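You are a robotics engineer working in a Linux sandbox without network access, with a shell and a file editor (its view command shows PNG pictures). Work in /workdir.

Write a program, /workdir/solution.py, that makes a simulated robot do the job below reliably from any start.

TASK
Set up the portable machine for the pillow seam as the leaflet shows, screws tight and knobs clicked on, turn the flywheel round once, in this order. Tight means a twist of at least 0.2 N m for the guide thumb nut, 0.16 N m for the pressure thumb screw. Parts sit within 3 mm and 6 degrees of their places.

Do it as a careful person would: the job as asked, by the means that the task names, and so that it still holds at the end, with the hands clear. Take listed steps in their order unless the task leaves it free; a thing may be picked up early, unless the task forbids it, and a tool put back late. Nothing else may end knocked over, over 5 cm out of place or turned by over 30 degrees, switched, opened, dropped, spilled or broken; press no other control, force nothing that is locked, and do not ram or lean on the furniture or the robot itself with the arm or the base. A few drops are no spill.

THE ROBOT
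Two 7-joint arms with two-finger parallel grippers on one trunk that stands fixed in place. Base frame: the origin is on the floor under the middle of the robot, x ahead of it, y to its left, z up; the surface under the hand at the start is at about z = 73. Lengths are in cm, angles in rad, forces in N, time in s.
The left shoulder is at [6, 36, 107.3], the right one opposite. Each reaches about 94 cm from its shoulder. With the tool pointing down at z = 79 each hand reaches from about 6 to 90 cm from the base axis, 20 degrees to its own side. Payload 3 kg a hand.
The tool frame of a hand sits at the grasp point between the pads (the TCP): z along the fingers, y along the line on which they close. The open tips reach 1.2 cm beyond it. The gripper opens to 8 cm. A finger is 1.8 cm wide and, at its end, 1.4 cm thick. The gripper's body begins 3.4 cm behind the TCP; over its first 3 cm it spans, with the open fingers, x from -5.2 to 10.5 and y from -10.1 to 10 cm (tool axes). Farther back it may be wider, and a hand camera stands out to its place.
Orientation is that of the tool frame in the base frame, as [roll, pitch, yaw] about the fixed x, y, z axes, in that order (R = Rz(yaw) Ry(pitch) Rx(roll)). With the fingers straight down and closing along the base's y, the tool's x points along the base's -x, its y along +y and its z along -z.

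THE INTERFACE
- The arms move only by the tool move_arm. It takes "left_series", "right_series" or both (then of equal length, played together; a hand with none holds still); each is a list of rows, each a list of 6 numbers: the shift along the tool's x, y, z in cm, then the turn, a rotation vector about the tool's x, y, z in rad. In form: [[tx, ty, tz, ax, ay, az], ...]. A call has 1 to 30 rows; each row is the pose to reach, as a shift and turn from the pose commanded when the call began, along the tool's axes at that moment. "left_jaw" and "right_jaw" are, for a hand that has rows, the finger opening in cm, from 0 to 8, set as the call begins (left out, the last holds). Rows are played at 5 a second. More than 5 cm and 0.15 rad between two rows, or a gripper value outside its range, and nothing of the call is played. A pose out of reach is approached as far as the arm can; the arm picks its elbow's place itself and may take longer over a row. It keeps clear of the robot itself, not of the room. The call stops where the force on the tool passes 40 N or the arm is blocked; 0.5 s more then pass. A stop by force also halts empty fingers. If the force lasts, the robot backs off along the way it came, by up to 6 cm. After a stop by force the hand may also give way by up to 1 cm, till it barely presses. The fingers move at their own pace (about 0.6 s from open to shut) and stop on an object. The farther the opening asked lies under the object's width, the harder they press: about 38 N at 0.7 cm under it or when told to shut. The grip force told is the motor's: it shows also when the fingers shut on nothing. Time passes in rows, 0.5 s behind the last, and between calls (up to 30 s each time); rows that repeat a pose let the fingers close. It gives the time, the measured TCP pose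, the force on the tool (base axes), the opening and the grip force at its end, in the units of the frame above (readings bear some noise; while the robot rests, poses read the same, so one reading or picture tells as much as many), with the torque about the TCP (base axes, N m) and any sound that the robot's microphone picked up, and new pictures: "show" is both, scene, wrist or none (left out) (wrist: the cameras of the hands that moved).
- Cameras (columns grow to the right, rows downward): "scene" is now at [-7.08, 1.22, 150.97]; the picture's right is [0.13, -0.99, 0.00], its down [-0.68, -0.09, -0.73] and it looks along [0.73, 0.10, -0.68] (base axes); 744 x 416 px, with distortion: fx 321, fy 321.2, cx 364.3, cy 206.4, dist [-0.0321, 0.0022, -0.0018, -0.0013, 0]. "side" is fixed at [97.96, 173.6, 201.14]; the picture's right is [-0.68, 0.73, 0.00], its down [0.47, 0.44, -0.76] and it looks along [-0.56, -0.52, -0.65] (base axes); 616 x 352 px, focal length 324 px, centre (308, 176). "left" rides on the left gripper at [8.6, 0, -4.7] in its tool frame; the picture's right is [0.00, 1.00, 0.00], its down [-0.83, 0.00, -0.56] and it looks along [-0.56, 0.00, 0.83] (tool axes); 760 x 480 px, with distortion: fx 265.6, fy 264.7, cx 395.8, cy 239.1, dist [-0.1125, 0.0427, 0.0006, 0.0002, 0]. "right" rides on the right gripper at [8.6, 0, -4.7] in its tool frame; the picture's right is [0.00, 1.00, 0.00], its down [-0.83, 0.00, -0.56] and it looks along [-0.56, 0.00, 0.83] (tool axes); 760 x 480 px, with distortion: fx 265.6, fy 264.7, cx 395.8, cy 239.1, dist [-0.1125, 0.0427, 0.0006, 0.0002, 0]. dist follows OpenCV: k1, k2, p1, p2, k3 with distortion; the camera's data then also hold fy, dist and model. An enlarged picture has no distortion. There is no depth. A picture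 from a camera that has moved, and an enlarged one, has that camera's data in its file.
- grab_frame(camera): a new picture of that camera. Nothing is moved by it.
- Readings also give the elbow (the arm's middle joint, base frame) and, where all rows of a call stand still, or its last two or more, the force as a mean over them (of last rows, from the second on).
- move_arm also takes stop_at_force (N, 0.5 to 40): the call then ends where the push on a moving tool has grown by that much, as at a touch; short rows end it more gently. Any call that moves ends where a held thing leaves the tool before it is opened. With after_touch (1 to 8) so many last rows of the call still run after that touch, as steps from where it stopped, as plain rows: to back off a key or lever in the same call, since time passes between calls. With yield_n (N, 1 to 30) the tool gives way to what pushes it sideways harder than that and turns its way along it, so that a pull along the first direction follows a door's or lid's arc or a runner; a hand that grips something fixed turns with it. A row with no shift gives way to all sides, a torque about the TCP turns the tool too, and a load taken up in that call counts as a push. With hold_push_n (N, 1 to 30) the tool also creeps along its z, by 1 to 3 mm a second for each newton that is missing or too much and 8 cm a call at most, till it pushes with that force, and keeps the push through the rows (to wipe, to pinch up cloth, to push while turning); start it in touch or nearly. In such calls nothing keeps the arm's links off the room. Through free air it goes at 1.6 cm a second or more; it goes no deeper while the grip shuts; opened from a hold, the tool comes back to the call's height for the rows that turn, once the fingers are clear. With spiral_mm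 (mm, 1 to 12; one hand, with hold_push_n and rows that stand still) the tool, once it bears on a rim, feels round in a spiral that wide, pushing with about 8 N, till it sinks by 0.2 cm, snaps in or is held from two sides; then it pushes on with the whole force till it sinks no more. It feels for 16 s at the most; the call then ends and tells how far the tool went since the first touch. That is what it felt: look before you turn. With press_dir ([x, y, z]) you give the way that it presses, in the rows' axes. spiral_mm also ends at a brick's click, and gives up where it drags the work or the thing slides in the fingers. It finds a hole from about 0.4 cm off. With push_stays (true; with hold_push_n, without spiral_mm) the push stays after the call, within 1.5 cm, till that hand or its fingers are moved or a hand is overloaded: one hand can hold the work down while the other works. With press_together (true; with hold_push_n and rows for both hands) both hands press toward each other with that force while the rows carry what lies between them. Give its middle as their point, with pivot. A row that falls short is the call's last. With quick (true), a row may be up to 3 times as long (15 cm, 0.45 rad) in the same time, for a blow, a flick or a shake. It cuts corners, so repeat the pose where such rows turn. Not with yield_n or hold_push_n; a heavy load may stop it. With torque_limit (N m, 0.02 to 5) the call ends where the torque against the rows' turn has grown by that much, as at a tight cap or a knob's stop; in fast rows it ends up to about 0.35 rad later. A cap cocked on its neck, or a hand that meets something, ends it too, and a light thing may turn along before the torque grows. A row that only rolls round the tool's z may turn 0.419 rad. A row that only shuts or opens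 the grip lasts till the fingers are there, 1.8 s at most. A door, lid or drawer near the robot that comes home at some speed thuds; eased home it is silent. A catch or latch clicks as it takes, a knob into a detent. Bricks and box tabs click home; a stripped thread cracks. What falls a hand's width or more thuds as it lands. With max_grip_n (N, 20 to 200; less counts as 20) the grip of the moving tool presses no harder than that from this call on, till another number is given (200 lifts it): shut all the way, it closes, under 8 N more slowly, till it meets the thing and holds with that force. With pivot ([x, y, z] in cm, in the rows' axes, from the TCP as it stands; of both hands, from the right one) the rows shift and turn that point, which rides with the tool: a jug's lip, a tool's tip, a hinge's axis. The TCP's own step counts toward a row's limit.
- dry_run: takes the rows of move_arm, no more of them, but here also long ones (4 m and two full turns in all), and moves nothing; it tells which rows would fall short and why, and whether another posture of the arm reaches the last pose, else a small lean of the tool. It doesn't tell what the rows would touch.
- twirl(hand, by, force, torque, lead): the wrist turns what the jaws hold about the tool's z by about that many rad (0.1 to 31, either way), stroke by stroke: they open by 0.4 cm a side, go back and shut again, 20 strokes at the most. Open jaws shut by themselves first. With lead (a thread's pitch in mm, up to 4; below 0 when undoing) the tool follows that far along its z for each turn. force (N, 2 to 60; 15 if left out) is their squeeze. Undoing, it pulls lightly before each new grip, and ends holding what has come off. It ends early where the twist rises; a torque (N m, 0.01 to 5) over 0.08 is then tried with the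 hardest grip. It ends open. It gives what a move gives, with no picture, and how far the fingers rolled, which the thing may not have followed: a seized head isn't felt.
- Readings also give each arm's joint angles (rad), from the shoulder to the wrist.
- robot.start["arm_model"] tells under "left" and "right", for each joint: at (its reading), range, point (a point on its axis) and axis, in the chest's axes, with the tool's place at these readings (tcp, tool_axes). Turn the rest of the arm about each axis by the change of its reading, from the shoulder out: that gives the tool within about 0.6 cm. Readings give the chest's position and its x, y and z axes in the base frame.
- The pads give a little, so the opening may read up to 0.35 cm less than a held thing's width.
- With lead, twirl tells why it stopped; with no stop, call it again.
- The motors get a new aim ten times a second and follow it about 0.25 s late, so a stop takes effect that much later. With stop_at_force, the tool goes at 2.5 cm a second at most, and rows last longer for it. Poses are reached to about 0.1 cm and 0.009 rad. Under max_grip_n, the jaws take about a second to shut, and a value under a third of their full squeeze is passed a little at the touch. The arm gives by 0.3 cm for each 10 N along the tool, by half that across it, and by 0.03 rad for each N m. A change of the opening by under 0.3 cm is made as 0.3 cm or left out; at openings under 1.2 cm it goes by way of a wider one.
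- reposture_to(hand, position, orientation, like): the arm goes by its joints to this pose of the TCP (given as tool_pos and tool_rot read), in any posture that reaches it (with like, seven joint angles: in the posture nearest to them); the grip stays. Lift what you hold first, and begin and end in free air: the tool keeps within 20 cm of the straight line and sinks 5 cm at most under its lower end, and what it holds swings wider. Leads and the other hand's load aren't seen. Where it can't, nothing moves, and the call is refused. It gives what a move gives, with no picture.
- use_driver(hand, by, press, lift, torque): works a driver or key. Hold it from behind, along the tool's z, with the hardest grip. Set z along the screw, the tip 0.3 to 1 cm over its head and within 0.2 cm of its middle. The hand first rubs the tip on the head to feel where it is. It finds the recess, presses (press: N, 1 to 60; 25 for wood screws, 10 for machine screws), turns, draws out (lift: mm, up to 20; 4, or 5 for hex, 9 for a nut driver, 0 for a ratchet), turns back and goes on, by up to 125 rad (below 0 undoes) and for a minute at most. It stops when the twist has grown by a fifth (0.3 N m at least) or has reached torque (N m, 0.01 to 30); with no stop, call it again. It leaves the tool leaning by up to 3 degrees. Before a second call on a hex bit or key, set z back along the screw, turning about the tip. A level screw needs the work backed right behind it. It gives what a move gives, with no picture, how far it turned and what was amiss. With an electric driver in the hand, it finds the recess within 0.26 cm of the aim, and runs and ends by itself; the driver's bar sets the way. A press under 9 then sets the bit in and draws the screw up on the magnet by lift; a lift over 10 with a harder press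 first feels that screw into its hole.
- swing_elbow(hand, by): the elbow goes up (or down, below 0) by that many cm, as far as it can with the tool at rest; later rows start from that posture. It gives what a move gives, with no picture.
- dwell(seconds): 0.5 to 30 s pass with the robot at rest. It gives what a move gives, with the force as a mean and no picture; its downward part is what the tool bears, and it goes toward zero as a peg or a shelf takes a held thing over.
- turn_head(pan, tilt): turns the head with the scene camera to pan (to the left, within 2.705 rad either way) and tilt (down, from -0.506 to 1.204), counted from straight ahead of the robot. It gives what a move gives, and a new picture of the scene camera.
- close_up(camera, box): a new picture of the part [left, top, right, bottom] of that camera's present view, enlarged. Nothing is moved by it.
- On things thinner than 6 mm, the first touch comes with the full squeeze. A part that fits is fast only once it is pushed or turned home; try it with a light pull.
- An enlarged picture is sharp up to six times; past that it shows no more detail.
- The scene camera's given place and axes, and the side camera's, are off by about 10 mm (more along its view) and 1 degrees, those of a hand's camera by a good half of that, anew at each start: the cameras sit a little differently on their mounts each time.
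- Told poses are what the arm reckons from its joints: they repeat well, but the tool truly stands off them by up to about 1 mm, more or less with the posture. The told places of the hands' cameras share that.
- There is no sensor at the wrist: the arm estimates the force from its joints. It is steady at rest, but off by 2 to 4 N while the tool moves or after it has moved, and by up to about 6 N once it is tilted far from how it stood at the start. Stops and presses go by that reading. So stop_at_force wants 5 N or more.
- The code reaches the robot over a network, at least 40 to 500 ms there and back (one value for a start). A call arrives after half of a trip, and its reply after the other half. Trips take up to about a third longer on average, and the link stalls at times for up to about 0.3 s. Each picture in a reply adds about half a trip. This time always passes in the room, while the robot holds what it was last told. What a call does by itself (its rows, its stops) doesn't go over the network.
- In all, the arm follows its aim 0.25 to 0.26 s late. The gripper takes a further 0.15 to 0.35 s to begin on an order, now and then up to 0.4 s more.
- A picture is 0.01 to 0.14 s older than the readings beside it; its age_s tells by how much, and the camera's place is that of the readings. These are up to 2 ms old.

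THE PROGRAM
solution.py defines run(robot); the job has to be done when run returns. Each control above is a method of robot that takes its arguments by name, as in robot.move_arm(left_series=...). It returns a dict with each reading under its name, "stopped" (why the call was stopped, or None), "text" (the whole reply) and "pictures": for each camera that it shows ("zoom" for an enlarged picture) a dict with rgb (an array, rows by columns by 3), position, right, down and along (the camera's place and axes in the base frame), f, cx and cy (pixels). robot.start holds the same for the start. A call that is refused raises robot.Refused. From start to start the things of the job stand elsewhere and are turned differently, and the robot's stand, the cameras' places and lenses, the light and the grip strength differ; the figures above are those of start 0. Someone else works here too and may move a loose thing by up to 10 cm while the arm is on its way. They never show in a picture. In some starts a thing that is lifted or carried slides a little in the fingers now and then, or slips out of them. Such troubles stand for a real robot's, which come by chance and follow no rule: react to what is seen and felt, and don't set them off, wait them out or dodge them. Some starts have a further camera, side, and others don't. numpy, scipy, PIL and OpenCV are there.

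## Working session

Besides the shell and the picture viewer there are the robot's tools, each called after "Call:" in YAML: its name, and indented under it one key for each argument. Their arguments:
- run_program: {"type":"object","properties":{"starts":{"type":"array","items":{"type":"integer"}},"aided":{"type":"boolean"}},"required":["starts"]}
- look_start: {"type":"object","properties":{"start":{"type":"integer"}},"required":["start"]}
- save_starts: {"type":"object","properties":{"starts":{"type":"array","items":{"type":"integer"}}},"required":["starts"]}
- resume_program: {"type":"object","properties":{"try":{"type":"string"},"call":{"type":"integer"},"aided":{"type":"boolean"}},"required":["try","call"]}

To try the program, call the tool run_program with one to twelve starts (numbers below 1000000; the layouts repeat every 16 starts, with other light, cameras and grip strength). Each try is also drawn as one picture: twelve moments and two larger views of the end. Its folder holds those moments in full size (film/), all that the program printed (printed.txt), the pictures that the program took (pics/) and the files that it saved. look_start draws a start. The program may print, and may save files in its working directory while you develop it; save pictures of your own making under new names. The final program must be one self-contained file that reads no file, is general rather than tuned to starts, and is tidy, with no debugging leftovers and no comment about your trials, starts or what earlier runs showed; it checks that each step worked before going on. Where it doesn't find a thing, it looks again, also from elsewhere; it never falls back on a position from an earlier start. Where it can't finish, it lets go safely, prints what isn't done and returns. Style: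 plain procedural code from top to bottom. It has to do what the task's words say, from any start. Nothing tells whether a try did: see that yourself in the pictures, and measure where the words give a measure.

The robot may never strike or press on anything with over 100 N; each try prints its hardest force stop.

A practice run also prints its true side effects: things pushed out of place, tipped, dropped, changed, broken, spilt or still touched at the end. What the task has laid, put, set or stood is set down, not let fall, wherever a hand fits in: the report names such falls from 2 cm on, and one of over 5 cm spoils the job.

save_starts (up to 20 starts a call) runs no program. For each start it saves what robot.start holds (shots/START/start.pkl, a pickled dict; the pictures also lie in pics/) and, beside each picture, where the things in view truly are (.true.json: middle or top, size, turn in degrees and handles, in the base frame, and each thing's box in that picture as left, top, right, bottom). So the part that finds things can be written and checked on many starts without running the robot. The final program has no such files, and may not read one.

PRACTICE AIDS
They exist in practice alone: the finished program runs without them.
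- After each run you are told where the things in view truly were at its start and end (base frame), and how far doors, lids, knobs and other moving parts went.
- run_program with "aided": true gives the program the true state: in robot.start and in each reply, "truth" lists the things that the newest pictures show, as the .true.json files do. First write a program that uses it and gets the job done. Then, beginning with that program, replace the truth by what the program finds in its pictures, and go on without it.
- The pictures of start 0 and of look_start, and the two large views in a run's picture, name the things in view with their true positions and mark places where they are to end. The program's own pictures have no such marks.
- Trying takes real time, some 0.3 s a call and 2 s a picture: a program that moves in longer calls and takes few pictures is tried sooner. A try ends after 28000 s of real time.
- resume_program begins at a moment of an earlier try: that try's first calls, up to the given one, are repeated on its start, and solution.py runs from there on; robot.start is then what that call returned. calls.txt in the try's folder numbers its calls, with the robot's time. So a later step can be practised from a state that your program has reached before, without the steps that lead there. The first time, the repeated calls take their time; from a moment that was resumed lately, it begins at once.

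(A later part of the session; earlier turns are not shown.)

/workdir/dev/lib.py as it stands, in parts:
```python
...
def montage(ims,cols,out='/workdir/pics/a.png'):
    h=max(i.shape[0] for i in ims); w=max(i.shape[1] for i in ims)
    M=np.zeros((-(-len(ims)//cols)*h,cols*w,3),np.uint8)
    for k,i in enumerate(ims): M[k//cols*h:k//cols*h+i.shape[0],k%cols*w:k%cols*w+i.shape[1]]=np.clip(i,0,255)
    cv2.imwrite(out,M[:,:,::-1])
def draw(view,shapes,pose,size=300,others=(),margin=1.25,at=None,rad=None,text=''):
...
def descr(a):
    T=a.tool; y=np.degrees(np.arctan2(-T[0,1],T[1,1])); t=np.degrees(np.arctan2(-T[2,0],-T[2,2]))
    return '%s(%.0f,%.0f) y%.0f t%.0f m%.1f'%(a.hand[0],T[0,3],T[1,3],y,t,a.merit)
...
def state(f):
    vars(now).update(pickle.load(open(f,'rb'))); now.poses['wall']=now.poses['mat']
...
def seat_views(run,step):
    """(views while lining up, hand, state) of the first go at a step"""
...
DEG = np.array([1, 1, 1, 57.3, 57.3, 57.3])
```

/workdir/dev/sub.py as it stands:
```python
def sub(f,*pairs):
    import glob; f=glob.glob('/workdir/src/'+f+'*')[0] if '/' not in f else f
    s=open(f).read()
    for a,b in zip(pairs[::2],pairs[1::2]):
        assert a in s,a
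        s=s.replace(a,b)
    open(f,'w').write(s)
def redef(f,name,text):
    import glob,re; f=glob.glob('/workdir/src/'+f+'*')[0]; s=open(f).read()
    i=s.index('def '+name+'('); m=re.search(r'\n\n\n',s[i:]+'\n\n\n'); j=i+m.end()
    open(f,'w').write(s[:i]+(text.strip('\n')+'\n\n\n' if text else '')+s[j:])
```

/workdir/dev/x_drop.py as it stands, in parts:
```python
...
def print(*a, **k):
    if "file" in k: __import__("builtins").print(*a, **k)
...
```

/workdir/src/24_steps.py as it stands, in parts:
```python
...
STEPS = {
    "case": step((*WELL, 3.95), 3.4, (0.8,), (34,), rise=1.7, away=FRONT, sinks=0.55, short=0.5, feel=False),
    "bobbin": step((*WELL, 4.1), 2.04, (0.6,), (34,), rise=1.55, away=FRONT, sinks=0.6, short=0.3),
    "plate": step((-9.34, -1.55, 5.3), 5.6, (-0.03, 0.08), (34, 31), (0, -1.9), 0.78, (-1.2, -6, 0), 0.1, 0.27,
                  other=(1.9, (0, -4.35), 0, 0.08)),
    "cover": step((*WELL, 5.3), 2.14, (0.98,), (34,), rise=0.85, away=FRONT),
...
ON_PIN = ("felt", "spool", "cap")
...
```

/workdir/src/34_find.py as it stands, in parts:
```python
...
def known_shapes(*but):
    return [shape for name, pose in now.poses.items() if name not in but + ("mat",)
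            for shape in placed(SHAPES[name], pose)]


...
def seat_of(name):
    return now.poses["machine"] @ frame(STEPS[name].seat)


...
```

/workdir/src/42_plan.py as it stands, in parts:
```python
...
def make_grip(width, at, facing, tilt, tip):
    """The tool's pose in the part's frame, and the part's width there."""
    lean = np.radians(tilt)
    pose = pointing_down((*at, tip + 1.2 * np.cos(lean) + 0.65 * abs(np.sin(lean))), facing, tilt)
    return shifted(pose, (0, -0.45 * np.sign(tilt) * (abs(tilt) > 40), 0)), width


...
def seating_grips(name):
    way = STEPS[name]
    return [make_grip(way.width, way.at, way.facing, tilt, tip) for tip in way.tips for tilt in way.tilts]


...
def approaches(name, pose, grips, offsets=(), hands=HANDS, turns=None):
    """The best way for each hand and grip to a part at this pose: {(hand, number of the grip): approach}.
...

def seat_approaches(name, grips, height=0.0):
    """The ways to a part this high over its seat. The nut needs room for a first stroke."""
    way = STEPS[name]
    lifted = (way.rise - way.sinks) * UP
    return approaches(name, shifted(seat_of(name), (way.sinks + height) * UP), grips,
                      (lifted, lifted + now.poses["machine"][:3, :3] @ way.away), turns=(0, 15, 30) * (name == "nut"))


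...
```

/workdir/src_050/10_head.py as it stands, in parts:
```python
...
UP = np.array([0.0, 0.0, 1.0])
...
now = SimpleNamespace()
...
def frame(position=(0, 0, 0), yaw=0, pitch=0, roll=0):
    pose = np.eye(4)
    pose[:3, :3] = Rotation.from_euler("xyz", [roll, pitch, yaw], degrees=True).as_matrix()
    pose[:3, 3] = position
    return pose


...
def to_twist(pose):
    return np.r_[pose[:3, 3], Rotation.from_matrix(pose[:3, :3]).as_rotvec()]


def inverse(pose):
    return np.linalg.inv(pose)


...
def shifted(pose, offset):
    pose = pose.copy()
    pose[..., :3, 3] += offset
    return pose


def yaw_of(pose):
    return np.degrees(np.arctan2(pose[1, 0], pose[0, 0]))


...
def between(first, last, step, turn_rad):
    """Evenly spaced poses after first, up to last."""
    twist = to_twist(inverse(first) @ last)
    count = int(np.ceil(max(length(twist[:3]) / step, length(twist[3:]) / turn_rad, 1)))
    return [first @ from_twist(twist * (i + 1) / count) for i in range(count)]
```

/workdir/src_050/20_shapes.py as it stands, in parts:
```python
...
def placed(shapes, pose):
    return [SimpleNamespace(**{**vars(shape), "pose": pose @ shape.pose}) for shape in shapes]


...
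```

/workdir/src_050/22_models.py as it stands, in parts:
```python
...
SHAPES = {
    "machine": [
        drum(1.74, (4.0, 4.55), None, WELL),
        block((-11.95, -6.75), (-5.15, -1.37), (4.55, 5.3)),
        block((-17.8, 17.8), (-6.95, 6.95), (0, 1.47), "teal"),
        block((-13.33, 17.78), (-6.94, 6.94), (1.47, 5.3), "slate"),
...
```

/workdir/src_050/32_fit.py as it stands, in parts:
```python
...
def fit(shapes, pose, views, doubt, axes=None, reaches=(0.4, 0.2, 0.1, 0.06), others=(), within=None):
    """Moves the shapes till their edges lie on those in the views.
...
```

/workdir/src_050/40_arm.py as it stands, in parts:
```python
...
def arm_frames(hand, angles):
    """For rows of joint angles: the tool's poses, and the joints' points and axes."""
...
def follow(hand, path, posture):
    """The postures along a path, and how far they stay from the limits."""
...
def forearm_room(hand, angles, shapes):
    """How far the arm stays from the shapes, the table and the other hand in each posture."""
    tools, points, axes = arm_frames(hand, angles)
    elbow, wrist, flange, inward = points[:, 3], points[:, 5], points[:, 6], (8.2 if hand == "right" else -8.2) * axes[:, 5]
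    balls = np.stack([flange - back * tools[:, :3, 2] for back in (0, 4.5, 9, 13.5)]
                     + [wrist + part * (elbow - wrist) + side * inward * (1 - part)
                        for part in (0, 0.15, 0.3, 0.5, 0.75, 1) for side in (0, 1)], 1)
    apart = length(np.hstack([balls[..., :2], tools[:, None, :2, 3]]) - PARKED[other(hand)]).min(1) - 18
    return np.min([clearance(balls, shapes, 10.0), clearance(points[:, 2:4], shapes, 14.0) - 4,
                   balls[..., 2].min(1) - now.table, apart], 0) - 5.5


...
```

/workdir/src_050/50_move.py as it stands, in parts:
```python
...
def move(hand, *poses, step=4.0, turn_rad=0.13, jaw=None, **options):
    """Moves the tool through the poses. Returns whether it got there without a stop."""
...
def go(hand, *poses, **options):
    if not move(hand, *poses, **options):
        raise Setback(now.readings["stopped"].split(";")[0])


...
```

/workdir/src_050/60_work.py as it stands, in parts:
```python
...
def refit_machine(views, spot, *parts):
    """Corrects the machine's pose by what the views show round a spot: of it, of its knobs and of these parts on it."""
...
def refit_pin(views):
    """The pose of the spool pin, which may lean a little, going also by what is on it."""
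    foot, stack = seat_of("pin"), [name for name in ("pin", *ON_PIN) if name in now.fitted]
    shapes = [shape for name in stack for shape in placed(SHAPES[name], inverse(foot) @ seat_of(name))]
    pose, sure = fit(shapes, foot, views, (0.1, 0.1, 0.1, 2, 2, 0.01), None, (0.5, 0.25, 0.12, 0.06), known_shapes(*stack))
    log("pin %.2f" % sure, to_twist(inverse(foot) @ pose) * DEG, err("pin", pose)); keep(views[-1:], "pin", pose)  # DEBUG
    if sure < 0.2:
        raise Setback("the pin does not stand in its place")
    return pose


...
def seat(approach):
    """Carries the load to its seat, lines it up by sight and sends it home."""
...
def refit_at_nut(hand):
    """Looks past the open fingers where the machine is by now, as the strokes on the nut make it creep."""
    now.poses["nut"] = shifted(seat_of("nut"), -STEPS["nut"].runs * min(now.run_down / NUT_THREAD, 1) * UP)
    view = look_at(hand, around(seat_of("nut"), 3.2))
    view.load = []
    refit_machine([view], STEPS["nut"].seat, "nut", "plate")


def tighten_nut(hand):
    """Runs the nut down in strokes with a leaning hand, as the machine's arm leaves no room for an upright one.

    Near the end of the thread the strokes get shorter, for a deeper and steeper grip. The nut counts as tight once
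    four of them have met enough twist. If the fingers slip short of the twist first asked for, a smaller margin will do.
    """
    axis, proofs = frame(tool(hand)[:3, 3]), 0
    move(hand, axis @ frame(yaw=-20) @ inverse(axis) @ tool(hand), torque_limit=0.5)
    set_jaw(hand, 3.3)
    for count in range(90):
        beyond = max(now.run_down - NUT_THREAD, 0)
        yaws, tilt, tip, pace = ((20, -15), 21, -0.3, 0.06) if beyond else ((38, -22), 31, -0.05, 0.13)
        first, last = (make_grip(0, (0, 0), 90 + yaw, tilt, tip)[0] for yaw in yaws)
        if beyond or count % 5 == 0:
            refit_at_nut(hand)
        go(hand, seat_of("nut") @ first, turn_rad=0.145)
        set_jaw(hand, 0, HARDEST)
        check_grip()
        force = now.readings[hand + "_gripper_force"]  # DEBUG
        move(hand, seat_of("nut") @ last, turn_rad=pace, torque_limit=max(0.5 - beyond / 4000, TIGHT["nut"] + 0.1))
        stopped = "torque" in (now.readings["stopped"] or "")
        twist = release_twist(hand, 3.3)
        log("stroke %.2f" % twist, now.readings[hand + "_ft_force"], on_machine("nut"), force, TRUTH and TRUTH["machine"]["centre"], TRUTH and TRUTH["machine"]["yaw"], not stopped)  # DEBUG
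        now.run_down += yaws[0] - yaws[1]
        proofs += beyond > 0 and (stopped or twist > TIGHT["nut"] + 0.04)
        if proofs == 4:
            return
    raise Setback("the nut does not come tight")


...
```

```bash
cd /workdir; sed -n '/===== pin/,/===== spool/p' runs/050_start197/log.txt | grep -E "posture|route" | sed -E 's/  +/ /g' | cut -c1-150 | head -4;  sed -n '/===== felt/,/===== spool/p' runs/050_start197/log.txt | grep -E "lowered|SETBACK|SEATED|plan|pin 0" | sed -E 's/  +/ /g' | cut -c1-130 | awk '!/pin 0/{print p; print} {p=$0}' | uniq | tail -22; echo; sed -n '/===== pin/,/===== spool/p' runs/050_start205/log.txt | grep -E "lowered|SETBACK|SEATED|plan|pin 0" | sed -E 's/  +/ /g' | cut -c1-130 | awk '!/pin 0/{print p; print} {p=$0}' | uniq | head -16
```

```text
[999 2193s] route (array([6.2 , 9.42]), 32)
[1002 2204s] posture [ 1.63 1.74 -1.26 1.79 0.21 -0.27 -1.6 ] [ 1.32 1.1 -0.82 1.6 -2. 0.41 -0.13]
[1005 2208s] route None
[1008 2234s] posture [ 1.06 0.8 -0.41 1.95 0. 0.11 0.76] [ 1.06 0.81 -0.42 1.95 0.03 0.11 0.74]
[1131 2470s] pin 0.57 [-0.03 -0.1 -0.04 0.33 -0.98 -0. ] ERR [ 0.22 -0.14 -0. ] tilt 1/5
[1136 2479s] lowered [-0.33 0.32 5.63] [2.2, 0.9, -1.1] ERR [-0.08 0.09 -0.07] tilt 1/1
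[1146 2496s] pin 0.53 [-0.05 -0.09 0.01 0.31 -1.1 0. ] ERR [ 0.11 -0.14 0.05] tilt 1/5
[1151 2505s] lowered [-0.01 0.07 5.67] [1.8, 0.5, 0.7] ERR [-0.07 0.12 -0.12] tilt 2/1
[1161 2523s] pin 0.54 [-0.02 -0.09 -0.04 0.04 -1.15 -0. ] ERR [ 0.13 -0.15 0.01] tilt 1/4
[1166 2532s] lowered [-0.19 0.12 5.68] [0.8, 0.6, -0.1] ERR [-0.06 0.08 -0.1 ] tilt 2/2
[1176 2549s] pin 0.53 [-0.02 -0.09 -0.05 -0.08 -1.28 0. ] ERR [ 0.14 -0.12 -0.03] tilt 1/4
[1181 2558s] lowered [-0.13 0.31 5.7 ] [1.3, 0.4, 0.5] ERR [-0.1 0.09 -0.02] tilt 3/2
[1191 2575s] pin 0.54 [-0.05 -0.1 -0.02 -0.33 -1.18 -0. ] ERR [ 0.14 -0.22 0.03] tilt 1/4
[1196 2584s] lowered [-0.3 0.43 5.53] [0.5, 0.2, -2.1] ERR [-0.07 0.09 -0.05] tilt 3/3
[1198 2588s] SETBACK the felt does not go home
[1203 2601s] lowered [-0.16 0.23 0.07] [0.5, 0.2, 2.2] ERR [-0.06 0.03 -0.1 ] tilt 12/12
[1223 2626s] plan felt l(58,3) y-135 t-35 m6.7 l(77,1) y78 t-35 m4.7 True
[1247 2684s] pin 0.50 [-0.05 -0.09 -0.11 -1.14 0.08 0. ] ERR [ 0.08 0.01 -0.12] tilt 1/3
[1251 2691s] lowered [0.01 0.1 5.68] [1.7, 0.7, -0.8] ERR [ 0.01 0.05 -0.16] tilt 5/0
[1261 2707s] pin 0.48 [-0.06 -0.09 -0.04 -1.13 0.12 0. ] ERR [ 0.08 0.03 -0.05] tilt 1/3
[1266 2715s] lowered [0.04 0.2 5.69] [0.0, 0.3, 0.0] ERR [-0.07 0.06 -0.15] tilt 6/0
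[1276 2731s] pin 0.49 [-0.06 -0.07 -0.1 -0.65 0.13 0. ] ERR [ 0.06 0.01 -0.1 ] tilt 1/3
[1281 2740s] lowered [ 0.02 -0.02 5.69] [0.7, 2.1, -0.5] ERR [-0.08 0.02 -0.15] tilt 6/0
[1291 2755s] pin 0.51 [-0.06 -0.08 -0.11 -1.01 -0.07 -0. ] ERR [ 0.17 0.04 -0.14] tilt 1/3
[1297 2771s] lowered [-0.18 0.07 -0.01] [2.6, -0.3, 1.5] ERR [-0.09 0.03 -0.07] tilt 5/0
[1302 2778s] SEATED felt 0.94 [-0.09 -0.1 -0.03 1.39 1.59 0. ] true [-0.1 -0.13 0.06] yaw 80 tilt 3


[708 1443s] plan pin r(42,-42) y-10 t-0 m6.9 r(40,-15) y21 t-0 m7.7 False
[727 1481s] lowered [ 0.03 0.09 -0.07] [0.0, -0.3, 2.7] ERR [ 0.23 0.1 -0.04] tilt 99/99
[728 1483s] plan pin r(38,-16) y-159 t24 m4.9 r(57,-5) y156 t-75 m3.9 False
[749 1525s] lowered [-0.07 0.09 -0.1 ] [2.0, -3.0, 0.3] ERR [-0.12 0.08 0.03] tilt 0/1
[750 1527s] plan pin l(57,-5) y-24 t25 m5.7 l(61,-12) y-39 t25 m7.3 True
[782 1582s] lowered [ 0.04 -0.01 0.7 ] [-0.5, -0.3, 1.6] ERR [-0.03 0.05 -0.06] tilt 1/2
[784 1592s] lowered [ 0.04 -0.01 0.17] [-2.4, 2.6, 6.1] ERR [ 0.11 -0.14 -0.19] tilt 2/6
[791 1602s] SEATED pin 0.77 [ 0.02 0.07 -0.03 2.61 -0.27 0. ] true [-0.08 -0.21 0.02] yaw 90 tilt 3
[792 1604s] plan felt r(57,-33) y-30 t-35 m7.3 r(61,-11) y21 t-35 m5.8 True
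[816 1648s] pin 0.58 [-0.03 -0.05 -0.08 0.19 0.85 0. ] ERR [ 0.22 -0.17 -0.04] tilt 1/3
[821 1655s] lowered [-0.05 0.03 5.64] [-2.4, -1.1, 2.7] ERR [ 0.12 0.05 -0.16] tilt 4/1
[831 1670s] pin 0.48 [-0.05 -0.02 -0.1 0.43 0.62 0. ] ERR [ 0.13 -0.15 -0.05] tilt 1/3
[833 1674s] lowered [0.12 0.08 5.6 ] [-4.1, 0.1, 3.6] ERR [ 0.18 -0. -0.19] tilt 5/0
[843 1689s] pin 0.44 [-0.04 -0.05 -0.1 0.24 0.71 0. ] ERR [ 0.12 -0.14 -0.05] tilt 1/3
[848 1696s] lowered [-0.21 -0.05 5.58] [-2.6, 0.6, 2.3] ERR [ 0.15 0.08 -0.21] tilt 5/0
```

```bash
cd /workdir; cat > /tmp/q.py <<'E'
exec(open('dev/lib.py').read())
def felt_views(run,step='felt'):
    V=seat_views(run,step)
    return V
ims=[]
for s in (197,205):
    run='runs/050_start%d'%s; V=felt_views(run)
    for k in range(1,len(V)+1): 
        log_=log; log=lambda *a:None; refit_machine(V[:k],STEPS['felt'].seat); log=log_
    foot=seat_of('pin'); shapes=SHAPES['pin']
    for doubt,reaches in (((0.1,0.1,0.1,2,2,.01),(0.5,0.25,0.12,0.06)),((0.1,0.1,0.1,5,5,.01),(0.5,0.25,0.12,0.06)),((0.1,0.1,0.1,5,5,.01),(0.9,0.5,0.25,0.12,0.06))):
        pose,sure=fit(shapes,foot,V,doubt,None,reaches,known_shapes('pin')); print(s,len(V),'%.2f'%sure,to_twist(inverse(foot)@pose)*DEG)
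    for r,p in product((-4,0,4),(-4,0,4)):
        q,su=fit(shapes,foot@frame(roll=r,pitch=p),V,(0.1,0.1,0.1,2,2,.01),None,(0.3,0.15,0.08,0.06),known_shapes('pin')); print('   ',r,p,'%.2f'%su,to_twist(inverse(foot)@q)*DEG)
    ims+=[draw(v,shapes,pose,380,known_shapes('pin')) for v in V[:4]]
montage(ims,4)
E
python3 /tmp/q.py
```

```text
197 4 0.54 [-0.032 -0.096  0.006  0.34  -0.846 -0.   ]
197 4 0.56 [-0.032 -0.095  0.005  0.375 -0.875 -0.   ]
197 4 0.66 [-0.011 -0.046  0.053  3.633 -2.108 -0.   ]
    -4 -4 0.42 [-0.032 -0.007  0.006 -4.173 -5.036 -0.109]
    -4 0 0.38 [ 0.028 -0.009 -0.025 -5.255 -0.476  0.017]
    -4 4 0.38 [-0.017 -0.044  0.075 -4.204  2.885  0.186]
    0 -4 0.52 [ 0.004 -0.121  0.045 -1.136 -3.644 -0.04 ]
    0 0 0.55 [-0.033 -0.096  0.005  0.337 -0.827 -0.   ]
    0 4 0.45 [-0.109 -0.077 -0.038  1.565  3.579 -0.055]
    4 -4 0.66 [-0.009 -0.044  0.051  3.669 -2.166  0.192]
    4 0 0.66 [-0.013 -0.045  0.051  3.641 -2.056 -0.072]
    4 4 0.44 [-0.101 -0.064 -0.038  2.507  3.082 -0.12 ]
205 4 0.58 [-0.03  -0.056 -0.07   0.076  0.816 -0.   ]
205 4 0.75 [-0.007  0.    -0.063  3.319 -0.455  0.   ]
205 4 0.75 [-0.007 -0.    -0.062  3.314 -0.458  0.   ]
    -4 -4 0.44 [ 0.049 -0.099 -0.05  -3.354 -4.344 -0.105]
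    -4 0 0.43 [-0.005 -0.098 -0.113 -4.593 -0.791  0.028]
    -4 4 0.46 [-0.047 -0.064 -0.071 -5.086  3.476  0.196]
    0 -4 0.49 [ 0.031 -0.05  -0.082 -0.131 -3.387 -0.005]
    0 0 0.59 [-0.03  -0.056 -0.069  0.079  0.815 -0.   ]
    0 4 0.51 [-0.082 -0.052 -0.103 -0.205  5.019  0.007]
    4 -4 0.61 [ 0.031  0.027 -0.09   4.501 -3.292  0.182]
    4 0 0.76 [-0.007  0.    -0.063  3.325 -0.451 -0.016]
    4 4 0.51 [-0.077  0.033 -0.118  4.898  3.878 -0.175]
```

View /workdir/pics/a.png

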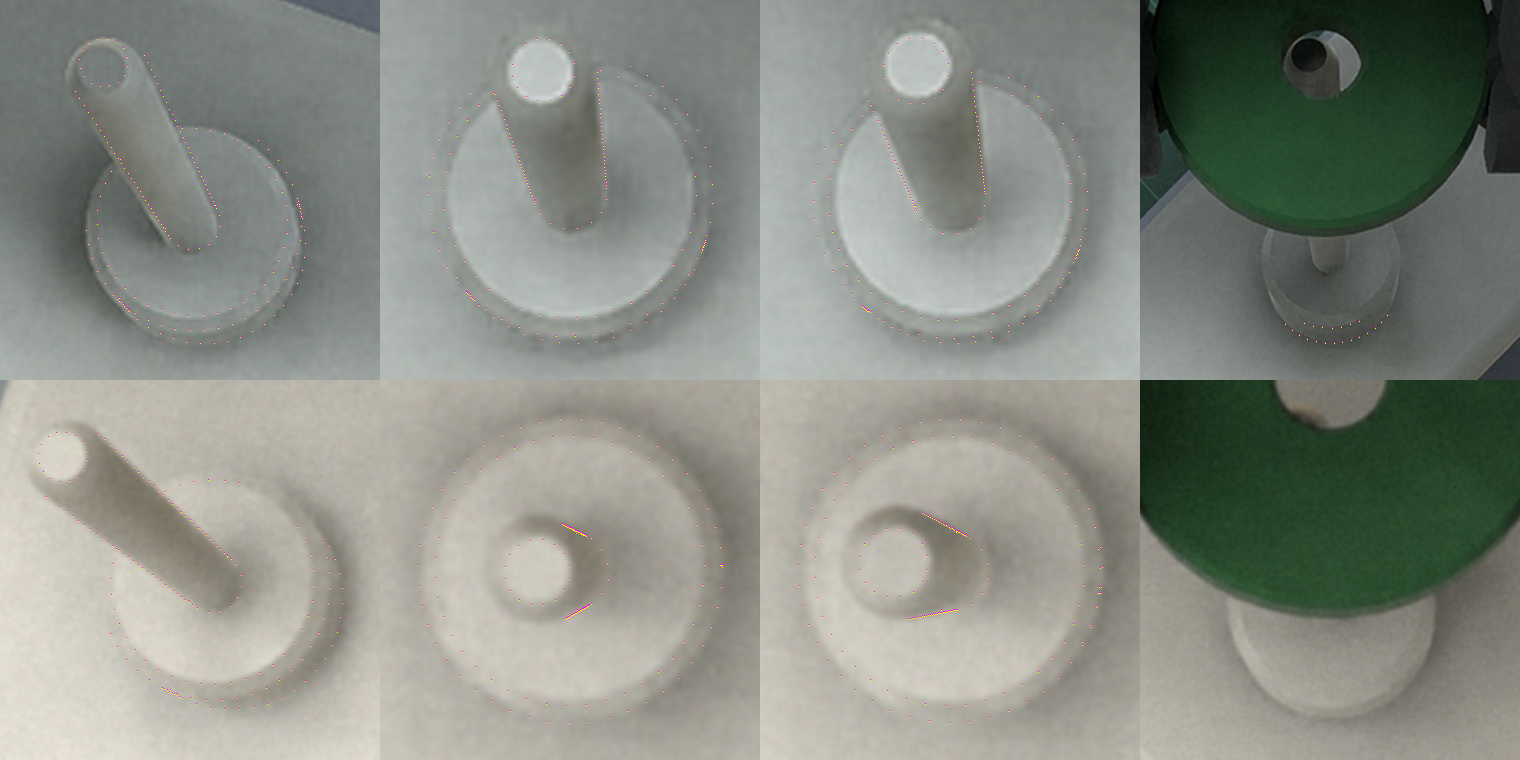

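```bash
cd /workdir; cat > /tmp/e.py <<'E'
exec(open('dev/sub.py').read())
sub('60','''    pose, sure = fit(shapes, foot, views, (0.1, 0.1, 0.1, 2, 2, 0.01), None, (0.5, 0.25, 0.12, 0.06), known_shapes(*stack))
''','''    leans = [frame(yaw=yaw) @ frame(pitch=3.5) @ frame(yaw=-yaw) for yaw in range(0, 360, 60)]
    pose, sure = max((fit(shapes, foot @ lean, views, (0.1, 0.1, 0.1, 2, 2, 0.01), None, (0.4, 0.2, 0.12, 0.06), known_shapes(*stack))
                      for lean in (frame(), *leans)), key=lambda entry: entry[1])
''')
E
python3 /tmp/e.py; cat > /tmp/q.py <<'E'
exec(open('dev/lib.py').read())
log_=log
for s in (190,197,198,199,201,202,203,204,205,206):
  run='runs/050_start%d'%s
  L=open(run+'/log.txt').read().split('===== ')
  for step in ON_PIN:
    V=seat_views(run,step)
    for k in range(1,len(V)+1): 
        log=lambda *a:None; refit_machine(V[:k],STEPS[step].seat)
    out=[]
    for k in (2,len(V)):
        t=time.time(); out.append((to_twist(inverse(seat_of('pin'))@refit_pin(V[:k]))*DEG)[3:5].round(1))
    part=[p for p in L if p.startswith(step+'\n')][0]; old=[l for l in part.splitlines() if '] pin 0' in l][len(V)-1]
    print(s,step,*out,'%.1fs'%(time.time()-t),'old',re.findall(r'\[([^]]*)\]',old)[1].split()[3:5],old[-8:])
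E
python3 /tmp/q.py
cat > /tmp/r.py <<'E'
exec(open('dev/lib.py').read())
state('runs/050_start197/state_pin.pkl'); now.poses.pop('pin')
q=np.array([1.63,1.74,-1.26,1.79,0.21,-0.27,-1.6]); T,P,A=arm_frames('right',q[None]); print(T[0,:3,3],P[0].round(1),now.poses['machine'][:3,3],yaw_of(now.poses['machine']))
path=[shifted(T[0],-d*UP) for d in (0,1,2,3)]
Q,m=follow('right',path,q)
for n in now.poses:
    r=forearm_room('right',Q,placed(SHAPES[n],now.poses[n]))
    if r.min()<3 or n=='cap': print(n,r)
E
python3 /tmp/r.py; sed -n '999,1006p' runs/050_start197/trace.txt | cut -c1-120
```

```text
190 felt [-0.  -0.2] [-0.   0.3] 0.9s old ['0.', '0.32'] tilt 0/0
190 spool [-0.2 -0.2] [-0.3  0. ] 1.1s old ['-0.25', '-0.01'] tilt 0/1
190 cap [2.2 0.7] [2.4 0.6] 1.7s old ['2.36', '0.63'] tilt 2/2
197 felt [ 3.7 -2.1] [ 3.6 -2.1] 0.9s old ['0.42', '-0.84'] tilt 1/4
197 spool [ 0.5 -2.3] [ 0.5 -2.3] 1.0s old ['0.6', '-2.23'] tilt 2/3
197 cap [2.8 1.5] [3.8 1.3] 2.1s old ['3.51', '1.19'] tilt 4/3
198 felt [ 0.6 -0.3] [ 0.8 -0. ] 0.8s old ['0.86', '0.01'] tilt 1/1
198 spool [ 0.  -0.1] [0.  0.1] 1.0s old ['0.03', '0.04'] tilt 0/1
198 cap [0.6 2. ] [0.6 2. ] 1.7s old ['0.67', '1.91'] tilt 2/1
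199 felt [ 0.  -0.1] [ 0. -0.] 0.8s old ['0.03', '-0.08'] tilt 0/0
199 spool [ 0.1 -0.3] [-0.1 -0.1] 1.1s old ['-0.25', '-0.21'] tilt 0/1
199 cap [1.6 0.9] [1.5 0.9] 1.9s old ['1.39', '0.9'] tilt 2/0
201 felt [-0.3  0.1] [-0.2  0.1] 0.9s old ['-0.15', '0.19'] tilt 0/0
201 spool [ 0.4 -0.1] [ 0.3 -0.1] 1.1s old ['0.28', '-0.13'] tilt 0/1
201 cap [1.3 1.2] [1.2 1.3] 1.7s old ['1.24', '1.28'] tilt 2/0
202 felt [-0.1 -0.3] [ 0.  -0.3] 0.8s old ['0.09', '-0.17'] tilt 0/0
202 spool [-0.3 -1. ] [-0.3 -0.7] 0.9s old ['-0.28', '-0.71'] tilt 1/0
202 cap [1.  0.6] [1.4 0.5] 1.5s old ['1.43', '0.55'] tilt 2/1
203 felt [-0.   0.1] [-0.   0.1] 0.7s old ['-0.03', '0.09'] tilt 0/0
203 spool [-0.2 -0.3] [-0.5 -0.3] 0.9s old ['-0.4', '-0.23'] tilt 1/0
203 cap [ 1.  -0.1] [ 1.3 -0. ] 1.5s old ['1.3', '-0.02'] tilt 1/1
204 felt [-0.3 -0.2] [-0.3 -0.1] 0.7s old ['-0.16', '-0.19'] tilt 0/0
204 spool [ 1.9 -0.7] [ 1.8 -0.4] 1.0s old ['1.75', '-0.44'] tilt 2/2
204 cap [3.  0.6] [3.3 0.6] 1.5s old ['3.12', '0.51'] tilt 3/3
205 felt [ 3.3 -0.4] [ 3.3 -0.4] 0.8s old ['0.19', '0.85'] tilt 1/3
205 spool [-0.4 -2.4] [-0.4 -1.9] 1.0s old ['-0.3', '-1.61'] tilt 2/3
205 cap [0.6 1.5] [0.7 1.6] 1.5s old ['0.74', '1.64'] tilt 2/1
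206 felt [-0.1  0. ] [-0.1  0.1] 0.8s old ['-0.06', '0.23'] tilt 0/0
206 spool [-0.8 -0.4] [-0.7 -0.2] 0.9s old ['-0.81', '-0.22'] tilt 1/1
206 cap [1.6 0.2] [ 1.8 -0.1] 1.6s old ['1.77', '-0.07'] tilt 2/1
[68.974  5.037 82.748] [[  6.  -36.  107.3]
 [  6.  -36.  107.3]
 [  4.2  -4.9 102. ]
 [ 12.   -4.9  99.5]
 [ 49.5  -5.   87.7]
 [ 49.5  -5.   87.7]
 [ 59.4   4.5  85.3]] [74.173  8.84  73.043] -87.22922007180709
mat [1.577 1.369 1.143 0.917]
wide tray [1.577 1.369 1.143 0.917]
narrow tray [1.577 1.369 1.143 0.917]
basket [1.577 1.369 1.143 0.917]
wall [1.577 1.369 1.143 0.917]
leaflet [1.577 1.369 1.143 0.917]
spool [1.577 1.369 1.143 0.917]
cap [1.577 1.369 1.143 0.917]
felt [1.577 1.369 1.143 0.917]
machine [1.577 1.369 1.143 0.917]
case [1.577 1.369 1.143 0.917]
bobbin [1.577 1.369 1.143 0.917]
plate [1.577 1.369 1.143 0.917]
cover [1.577 1.369 1.143 0.917]
guide [1.577 1.369 1.143 0.917]
nut [1.577 1.369 1.143 0.917]
extension [1.577 1.369 1.143 0.917]
width knob [1.577 1.369 1.143 0.917]
tension knob [1.577 1.369 1.143 0.917]
screw [1.577 1.369 1.143 0.917]
spare bobbin [1.577 1.369 1.143 0.917]
[999] close {} [1.1, 0.3, -1.1] [ 74.76 -28.22  79.24] [ 30.92  -2.45 -18.57] yaw 77 tilt 99  
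[1000] move_ {} [0.7, 1.3, -2.2] [69.02  4.72 86.91] [-4.35 -6.81 -7.88] yaw 256 tilt 1  
[1001] move_ {} [0.2, 0.6, -1.6] [69.04  4.71 82.49] [ -4.35  -6.81 -12.27] yaw 256 tilt 1  
[1002] move_ {} [-0.1, 1.2, -1.8] [69.07  4.62 82.37] [ -4.25  -6.82 -12.38] yaw 256 tilt 1  
[1003] close {} [-0.1, 1.2, -1.8] [69.07  4.62 82.37] [ -4.25  -6.82 -12.38] yaw 256 tilt 1  
[1004] move_ {'stop_at_force': 12} [-0.2, 0.6, -1.2] [69.07  4.72 82.51] [ -4.35  -6.71 -12.18] yaw 257 tilt 1  
[1005] move_ {} [0.9, 0.6, -1.7] [69.15  4.58 83.52] [ -4.24  -6.62 -11.18] yaw 256 tilt 1  
[1006] move_ {} [0.0, 1.3, -3.7] [ 69.19   4.46 110.8 ] [-4.14 -6.62 16.03] yaw 255 tilt 0  
```

```bash
cd /workdir; grep -n "leans = " src/60_work.py; grep -c radius_of src/*.py | tr '\n' ' '; python3 - <<'E'
import cv2,glob
a=cv2.imread('start0/pics/000_side.png'); a=cv2.resize(a,None,fx=1.5,fy=1.5,interpolation=cv2.INTER_CUBIC); cv2.imwrite('pics/a.png',a)
E
grep -h -E "leant|arm was blocked" runs/04[4-9]_*/log.txt runs/050_*/log.txt runs/046_*/printed.txt 2>/dev/null | cut -c1-140 | head
```

```text
201:    leans = [frame(yaw=yaw) @ frame(pitch=3.5) @ frame(yaw=-yaw) for yaw in range(0, 360, 60)]
src/10_head.py:0 src/20_shapes.py:0 src/22_models.py:0 src/24_steps.py:0 src/30_camera.py:0 src/32_fit.py:0 src/34_find.py:2 src/40_arm.py:0 src/42_plan.py:2 src/50_move.py:0 src/52_survey.py:0 src/60_work.py:0 src/90_run.py:0 [1004 2206s] !! move_arm None ['the right forearm leant on something, up to 46 N']
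[1004 2206s] stopped row 1 (right hand): the arm was blocked; the comm [-0.2, 0.6, -1.2] short by [ 0.06 -0.12 -2.25]
[1004 2206s] SETBACK stopped in row 1 (right hand): the arm was blocked
[639 1360s] stopped row 14 (right hand): the arm was blocked; the com [0.4, 0.2, -1.6] short by [-4.46  1.38  1.37]
[639 1360s] SETBACK stopped in row 14 (right hand): the arm was blocked
```

View /workdir/pics/a.png

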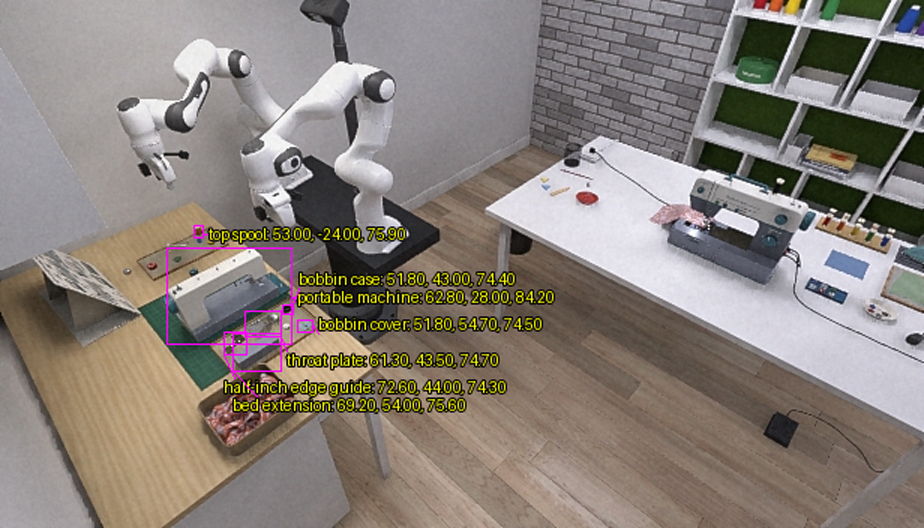

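```bash
cd /workdir; cat > /tmp/e.py <<'E'
exec(open('dev/sub.py').read())
sub('40','balls[..., 2].min(1) - now.table, apart]','balls[..., 2].min(1) - now.table - 2.5, apart]')
sub('60','''    leans = [frame(yaw=yaw) @ frame(pitch=3.5) @ frame(yaw=-yaw) for yaw in range(0, 360, 60)]
    pose, sure = max((fit(shapes, foot @ lean, views, (0.1, 0.1, 0.1, 2, 2, 0.01), None, (0.4, 0.2, 0.12, 0.06), known_shapes(*stack))
                      for lean in (frame(), *leans)), key=lambda entry: entry[1])
''','''    starts = [foot] + [foot @ frame(yaw=yaw, pitch=3.5) @ frame(yaw=-yaw) for yaw in range(0, 360, 60)]
    fits = [fit(shapes, start, views, (0.1, 0.1, 0.1, 2, 2, 0.01), None, (0.4, 0.2, 0.12, 0.06), known_shapes(*stack))
            for start in starts]
    pose, sure = max(fits, key=lambda entry: entry[1])
''')
E
python3 /tmp/e.py; sed -n '/===== nut/,/===== extension/p' runs/050_start204/log.txt | grep -v -E "machine 0|seen|stroke|MOVED" | sed -E 's/  +/ /g' | cut -c1-150 | head -48
```

```text
[323 639s] ===== nut
[324 643s] plan nut l(57,54) y-45 t28 m7.0 l(63,23) y-20 t28 m6.3 True
[336 668s] gripped 2.45 2.56
[338 670s] in hand 0.69 0.63 [0.02 0.04 0.9 ] ERR [ 0.17 -0.15 -0.05] tilt 1/0
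[338 670s] route (array([ 6.29, 17.8 ]), 15)
[339 672s] stopped row 6 (left hand): the held thing left the tool; [-0.4, 2.3, -1.5] short by [ 1.13 -22.28 7.64]
[339 672s] SETBACK stopped in row 6 (left hand): the held thing left the tool
[357 693s] found nut 0.91 ERR [ 0.04 -0.16 -0.01] tilt 180/180
[357 693s] plan over nut l(54,49) y15 t-0 m8.3 l(64,-10) y-103 t79 m7.7 r(63,-12) y-115 t-85 m7.2
[369 740s] gripped 2.53 2.56
[371 742s] in hand 0.79 0.75 [-0.01 -0.08 1.39] ERR [ 0.03 -0.07 0.05] tilt 175/179
[371 742s] route (array([ 5.87, 30.26]), 34)
[374 755s] posture [-0.08 0.86 0.35 1.29 1.16 1.61 -0.98] [-0.3 0.95 0.72 1.32 0.9 1.45 -0.9 ]
[379 765s] offered 0.91 [-0.17 -0. -0.01] ERR [-0.24 0.05 0.1 ] tilt 95/98
[381 768s] offered 0.92 [-0.06 0.14 -0.1 ] ERR [-0.13 0.2 0.03] tilt 94/98
[383 770s] offered 0.92 [-0. 0.18 -0.11] ERR [-0.08 0.25 0. ] tilt 95/98
[385 775s] gripped 2.5 2.56
[385 775s] both [3.6, 1.9, 1.8] [-1.6, -3.1, -3.3]
[390 791s] route None
[393 804s] posture [ 0.65 0.58 -0.05 2.17 -0.02 0.22 0.2 ] [ 0.66 0.59 -0.06 2.17 0.01 0.22 0.17]
[394 804s] in hand 0.78 0.72 [0. 0.01 1.35] ERR [-0.15 0.18 -0.13] tilt 1/3
[396 808s] lowered [-0.02 -0.06 -0.08] [-2.0, -0.6, 0.6] ERR [-0.12 0.04 -0.07] tilt 0/2
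[415 828s] found nut 0.85 ERR [-0.12 0.1 -0.18] tilt 14/0
[415 828s] plan nut r(55,-3) y34 t14 m6.1 r(52,21) y-20 t0 m7.8 False
[419 855s] stopped row 2 (right hand): the force on the tool changed [-6.6, -5.1, 1.1] short by [ 0.23 0.31 -2.26]
[419 855s] SETBACK stopped in row 2 (right hand): the force on the tool changed by as much as was asked
[437 874s] found nut 0.84 ERR [-0.12 0.14 -0.06] tilt 16/0
[437 874s] plan nut r(55,-3) y53 t16 m5.8 r(52,21) y-20 t0 m7.8 False
[449 908s] gripped 2.51 2.56
[451 910s] in hand 0.66 0.78 [-0.32 0.21 -2.63] ERR [ 0.09 0.54 -0.34] tilt 3/1
[451 910s] route None
[454 924s] posture [ 0.89 0.97 0. 1.35 -0. 0.82 1.24] [ 0.91 0.97 -0.02 1.35 0.02 0.82 1.23]
[455 924s] in hand 0.71 0.76 [0. 0.01 0.01] ERR [ 0.22 -0.13 -0.33] tilt 3/0
[457 928s] lowered [ 0.01 -0.04 -0.23] [-1.0, 1.5, 1.4] ERR [ 0.21 -0.05 -0.32] tilt 0/3
[458 930s] plan nut r(52,21) y10 t28 m7.0 r(63,23) y-20 t28 m3.8 True
[469 953s] gripped 2.48 2.56
[471 955s] in hand 0.64 0.60 [ 0.03 0.05 -0.03] ERR [-0.1 0.06 -0.1 ] tilt 0/0
[471 955s] route (array([ 5.59, 17.8 ]), 8)
[473 960s] posture [ 1.34 1.06 -0.67 1.12 0.11 0.96 1.3 ] [ 1.14 0.97 -0.32 1.11 -0.25 0.97 1.45]
[475 962s] in hand 0.75 0.75 [ 0. 0. -0.25] ERR [-0.14 0.02 -0.06] tilt 1/0
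[477 964s] in hand 0.79 0.62 [-0. -0. 0.06] ERR [-0.12 0.09 -0.08] tilt 0/0
[479 969s] in hand 0.76 0.62 [0. 0. 0.03] ERR [-0.13 0.07 -0.07] tilt 0/0
[484 978s] stopped row 10 (right hand): the force on the tool change [0.9, 0.6, 0.5] short by [ 0.02 -0.05 -0.24]
[484 978s] lowered [ 0.02 -0.01 0.09] [0.9, 0.6, 0.5] ERR [-0.2 0.06 -0.12] tilt 1/0
[485 981s] pressed 6 [ 0.02 -0. 0.09] [0.0, -1.1, 6.9] [] [-0.04 -0.04 0. ] yaw 166 tilt 0
[486 982s] !! move_arm None ['right hand out of reach, approached as far as the arm can']
[491 992s] !! move_arm None ['right hand out of reach, approached as far as the arm can']
[495 1002s] !! move_arm None ['right hand out of reach, approached as far as the arm can']
```

```bash
cd /workdir; grep -n "now.table - 2.5" src/40_arm.py | cut -c1-60; grep -n "starts = \[foot\]" src/60_work.py | cut -c1-60; sed -n '/===== nut/,/===== extension/p' runs/050_start204/log.txt | grep -v -E "machine 0|seen|MOVED|in hand|route" | sed -E 's/  +/ /g; s/, approached as far as the arm can//' | awk -F'[][ ]' '$2>484' | cut -c1-130 | awk '/out of reach/{n++; next} /stroke/{s++; if(s%8!=1) next} {print "(" n+0 " oor) " $0}' | head -36
```

```text
112:                   balls[..., 2].min(1) - now.table - 2.
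201:    starts = [foot] + [foot @ frame(yaw=yaw, pitch=3.5) 
(0 oor) [485 981s] pressed 6 [ 0.02 -0. 0.09] [0.0, -1.1, 6.9] [] [-0.04 -0.04 0. ] yaw 166 tilt 0
(2 oor) [492 995s] stroke -0.02 [-0.3, -0.1, -0.8] [-0.03 0.04 0. ] yaw 105 tilt 0 34.3 [67.2, 18.0, 84.2] -106.0 True
(10 oor) [525 1075s] stroke 0.07 [0.3, -0.3, -0.7] [-0.06 -0.09 -0.1 ] yaw 89 tilt 0 33.9 [67.2, 18.2, 84.2] -105.0 True
(18 oor) [559 1156s] stroke -0.03 [-0.9, -0.5, -0.4] [-0.02 -0.11 -0.2 ] yaw 88 tilt 0 33.9 [66.8, 18.5, 84.2] -104.0 True
(26 oor) [592 1235s] stroke 0.01 [0.0, 0.6, -2.2] [-0.11 -0.05 -0.3 ] yaw 48 tilt 0 33.8 [66.8, 18.2, 84.2] -103.0 True
(34 oor) [626 1318s] stroke -0.01 [-0.5, 0.4, -1.6] [ 0.09 -0. -0.4 ] yaw 55 tilt 0 34.6 [66.8, 18.0, 84.2] -103.0 True
(36 oor) [636 1346s] SHIFT case [1.1 0.6 0. ] since 635 move_arm hands 58 6
(36 oor) [636 1346s] SHIFT bobbin [1.1 0.6 0. ] since 635 move_arm hands 58 6
(36 oor) [636 1346s] SHIFT plate [1.1 0.7 0. ] since 635 move_arm hands 58 6
(36 oor) [636 1346s] SHIFT cover [1. 0.6 0. ] since 635 move_arm hands 57 5
(36 oor) [636 1346s] SHIFT guide [1.2 0.7 0. ] since 635 move_arm hands 60 2
(36 oor) [637 1353s] SETBACK the nut is not in the fingers
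(36 oor) [639 1360s] stopped row 14 (right hand): the arm was blocked; the com [0.4, 0.2, -1.6] short by [-4.46 1.38 1.37]
(36 oor) [639 1360s] SETBACK stopped in row 14 (right hand): the arm was blocked
(38 oor) [730 1457s] found nut 1.06 ERR [-0. -0.08 0.11] tilt 0/0
(38 oor) [743 1495s] gripped 2.48 2.56
(40 oor) [774 1563s] stroke -0.02 [0.0, 1.1, -1.4] [ 0.09 -0.09 -0.5 ] yaw 62 tilt 0 33.6 [68.4, 18.7, 84.2] -100.0 True
(40 oor) [814 1651s] stroke 0.05 [-0.3, 0.2, -0.1] [ 0. -0.03 -0.6 ] yaw 211 tilt 0 33.6 [67.9, 19.2, 84.2] -99.0 True
(40 oor) [823 1670s] stopped row 10 (right hand): the torque grew by the amoun [-1.2, -2.3, -1.5] short by [-0.12 0. -0.05]
(40 oor) [833 1690s] stopped row 3 (right hand): the torque grew by the amount [0.2, 2.0, -1.9] short by [-0.17 0.07 0.03]
(40 oor) [838 1698s] stopped row 3 (right hand): the torque grew by the amount [0.7, 0.4, -0.7] short by [0.03 0.05 0.05]
(40 oor) [844 1706s] SEATED nut 0.69 [-0.03 -0. 0.02 0.28 -0.16 0. ] true [ 0. -0.03 -0.6 ] yaw 154 tilt 0
(40 oor) [844 1706s] ===== extension
```

```bash
cd /workdir; for d in runs/049_* runs/050_*; do [ -f $d/log.txt ] && n=$(grep -c "out of reach" $d/log.txt) && echo "$d $n $(awk '/=====/{s=$4} /out of reach/{c[s]++} END{for(k in c) printf "%s:%d ",k,c[k]}' $d/log.txt)"; done
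```

```text
runs/049_start177 1 felt:1 
runs/049_start187 2 bobbin:2 
runs/049_start191 2 guide:2 
runs/049_start192 6 guide:2 plate:2 bobbin:2 
runs/049_start193 1 felt:1 
runs/049_start194 1 felt:1 
runs/050_start190 2 extension:2 
runs/050_start199 6 guide:2 plate:2 cover:2 
runs/050_start201 4 guide:2 bobbin:2 
runs/050_start203 4 guide:2 bobbin:2 
runs/050_start204 40 nut:40 
runs/050_start205 3 felt:3 
```

```bash
cd /workdir; cat > /tmp/e.py <<'E'
exec(open('dev/sub.py').read())
redef('42','seat_approaches','''
def nut_stroke(last):
    """The tool's poses as a stroke on the nut begins and ends. The last strokes are shorter, for a deeper and steeper grip."""
    yaws, tilt, tip = ((20, -15), 21, -0.3) if last else ((38, -22), 31, -0.05)
    return [seat_of("nut") @ make_grip(0, (0, 0), 90 + yaw, tilt, tip)[0] for yaw in yaws]


def reaches_strokes(approach):
    poses = [approach.top, approach.tool, *nut_stroke(False), *nut_stroke(True)]
    path = [pose for first, last in zip(poses, poses[1:]) for pose in between(first, last, 10, 0.4)]
    return follow(approach.hand, path, approach.posture)[1] > 0.05


def seat_approaches(name, grips, height=0.0):
    """The ways to a part this high over its seat. The nut needs room for a first stroke, and an arm that reaches the others."""
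    way = STEPS[name]
    lifted = (way.rise - way.sinks) * UP
    ways = approaches(name, shifted(seat_of(name), (way.sinks + height) * UP), grips,
                      (lifted, lifted + now.poses["machine"][:3, :3] @ way.away), turns=(0, 15, 30) * (name == "nut"))
    return {key: approach for key, approach in ways.items() if name != "nut" or reaches_strokes(approach)}
''')
sub('60','''        yaws, tilt, tip, pace = ((20, -15), 21, -0.3, 0.06) if beyond else ((38, -22), 31, -0.05, 0.13)
        first, last = (make_grip(0, (0, 0), 90 + yaw, tilt, tip)[0] for yaw in yaws)
        if beyond or count % 5 == 0:
            refit_at_nut(hand)
        go(hand, seat_of("nut") @ first, turn_rad=0.145)
''','''        if beyond or count % 5 == 0:
            refit_at_nut(hand)
        first, last = nut_stroke(beyond > 0)
        go(hand, first, turn_rad=0.145)
''','''move(hand, seat_of("nut") @ last, turn_rad=pace, torque_limit''','''move(hand, last, turn_rad=0.06 if beyond else 0.13, torque_limit''',
'''        now.run_down += yaws[0] - yaws[1]
''','''        now.run_down += round(yaw_of(first @ inverse(last)))
''','''    Near the end of the thread the strokes get shorter, for a deeper and steeper grip. The nut counts as tight once
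    four of them have met enough twist. If the fingers slip short of the twist first asked for, a smaller margin will do.
''','''    It counts as tight once four strokes at the end of the thread have met enough twist. If the fingers slip short of
    the twist first asked for, a smaller margin will do.
''')
E
python3 /tmp/e.py; cat > /tmp/r.py <<'E'
exec(open('dev/lib.py').read())
for run in sorted(glob.glob('runs/049_*')+glob.glob('runs/050_*')):
    f=run+'/state_nut.pkl'
    if not os.path.exists(f): continue
    state(f); now.failed=[]
    a,b=nut_stroke(False); c,d=nut_stroke(True)
    real=reaches_strokes; reaches_strokes=lambda a:True; W=seat_approaches('nut',seating_grips('nut')); reaches_strokes=real
    t=time.time(); print(run[5:],round(yaw_of(a@inverse(b))),round(yaw_of(c@inverse(d))),[(descr(w),bool(reaches_strokes(w))) for w in W.values()],'%.2f'%(time.time()-t))
E
python3 /tmp/r.py
```

```text
049_start177 60 35 [('l(63,3) y-25 t28 m7.1', True), ('r(63,3) y-25 t28 m6.8', True)] 0.04
049_start186 60 35 [('l(60,6) y5 t28 m6.0', True), ('r(60,6) y-10 t28 m6.8', True)] 0.04
049_start187 60 35 [('l(69,10) y10 t28 m6.9', True), ('r(69,10) y10 t28 m7.0', True)] 0.04
049_start188 60 35 [('l(62,23) y-20 t28 m6.3', True), ('r(62,23) y-20 t28 m6.9', False)] 0.04
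049_start189 60 35 [('l(61,0) y10 t28 m6.8', True), ('r(61,0) y10 t28 m6.8', True)] 0.04
049_start191 60 35 [('l(69,14) y0 t28 m6.9', True), ('r(69,14) y0 t28 m7.0', True)] 0.04
049_start192 60 35 [('l(69,22) y0 t28 m6.9', True), ('r(69,22) y15 t28 m6.7', False)] 0.04
049_start193 60 35 [('l(61,3) y-20 t28 m6.9', True), ('r(61,3) y-20 t28 m6.8', True)] 0.04
049_start194 60 35 [('l(61,3) y0 t28 m6.7', True), ('r(61,3) y0 t28 m6.8', True)] 0.04
049_start195 60 35 [('l(65,21) y3 t28 m6.8', False), ('r(65,21) y3 t28 m7.0', True)] 0.04
049_start196 60 35 [('l(63,16) y-21 t28 m6.9', True), ('r(63,16) y-21 t28 m6.9', True)] 0.04
050_start190 60 35 [('l(61,21) y15 t28 m6.0', True), ('r(61,21) y0 t28 m7.0', True)] 0.04
050_start197 60 35 [('l(71,10) y0 t28 m7.0', True), ('r(71,10) y0 t28 m7.0', True)] 0.04
050_start198 60 35 [('l(60,7) y-10 t28 m5.8', False), ('r(60,7) y-10 t28 m6.8', True)] 0.03
050_start199 60 35 [('l(67,15) y-0 t28 m6.8', True), ('r(67,15) y-0 t28 m7.0', True)] 0.04
050_start201 60 35 [('l(71,12) y-0 t28 m7.0', True), ('r(71,12) y-0 t28 m7.0', True)] 0.03
050_start202 60 35 [('l(60,6) y5 t28 m6.1', True), ('r(60,6) y-10 t28 m6.8', True)] 0.04
050_start203 60 35 [('l(65,8) y10 t28 m6.8', True), ('r(65,8) y10 t28 m7.0', True)] 0.03
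050_start204 60 35 [('l(63,23) y-20 t28 m6.3', True), ('r(63,23) y-20 t28 m6.8', False)] 0.03
050_start205 60 35 [('l(57,3) y-20 t28 m6.7', True), ('r(57,3) y-20 t28 m6.7', True)] 0.04
050_start206 60 35 [('l(61,21) y16 t28 m6.0', True), ('r(61,21) y1 t28 m7.0', True)] 0.04
```

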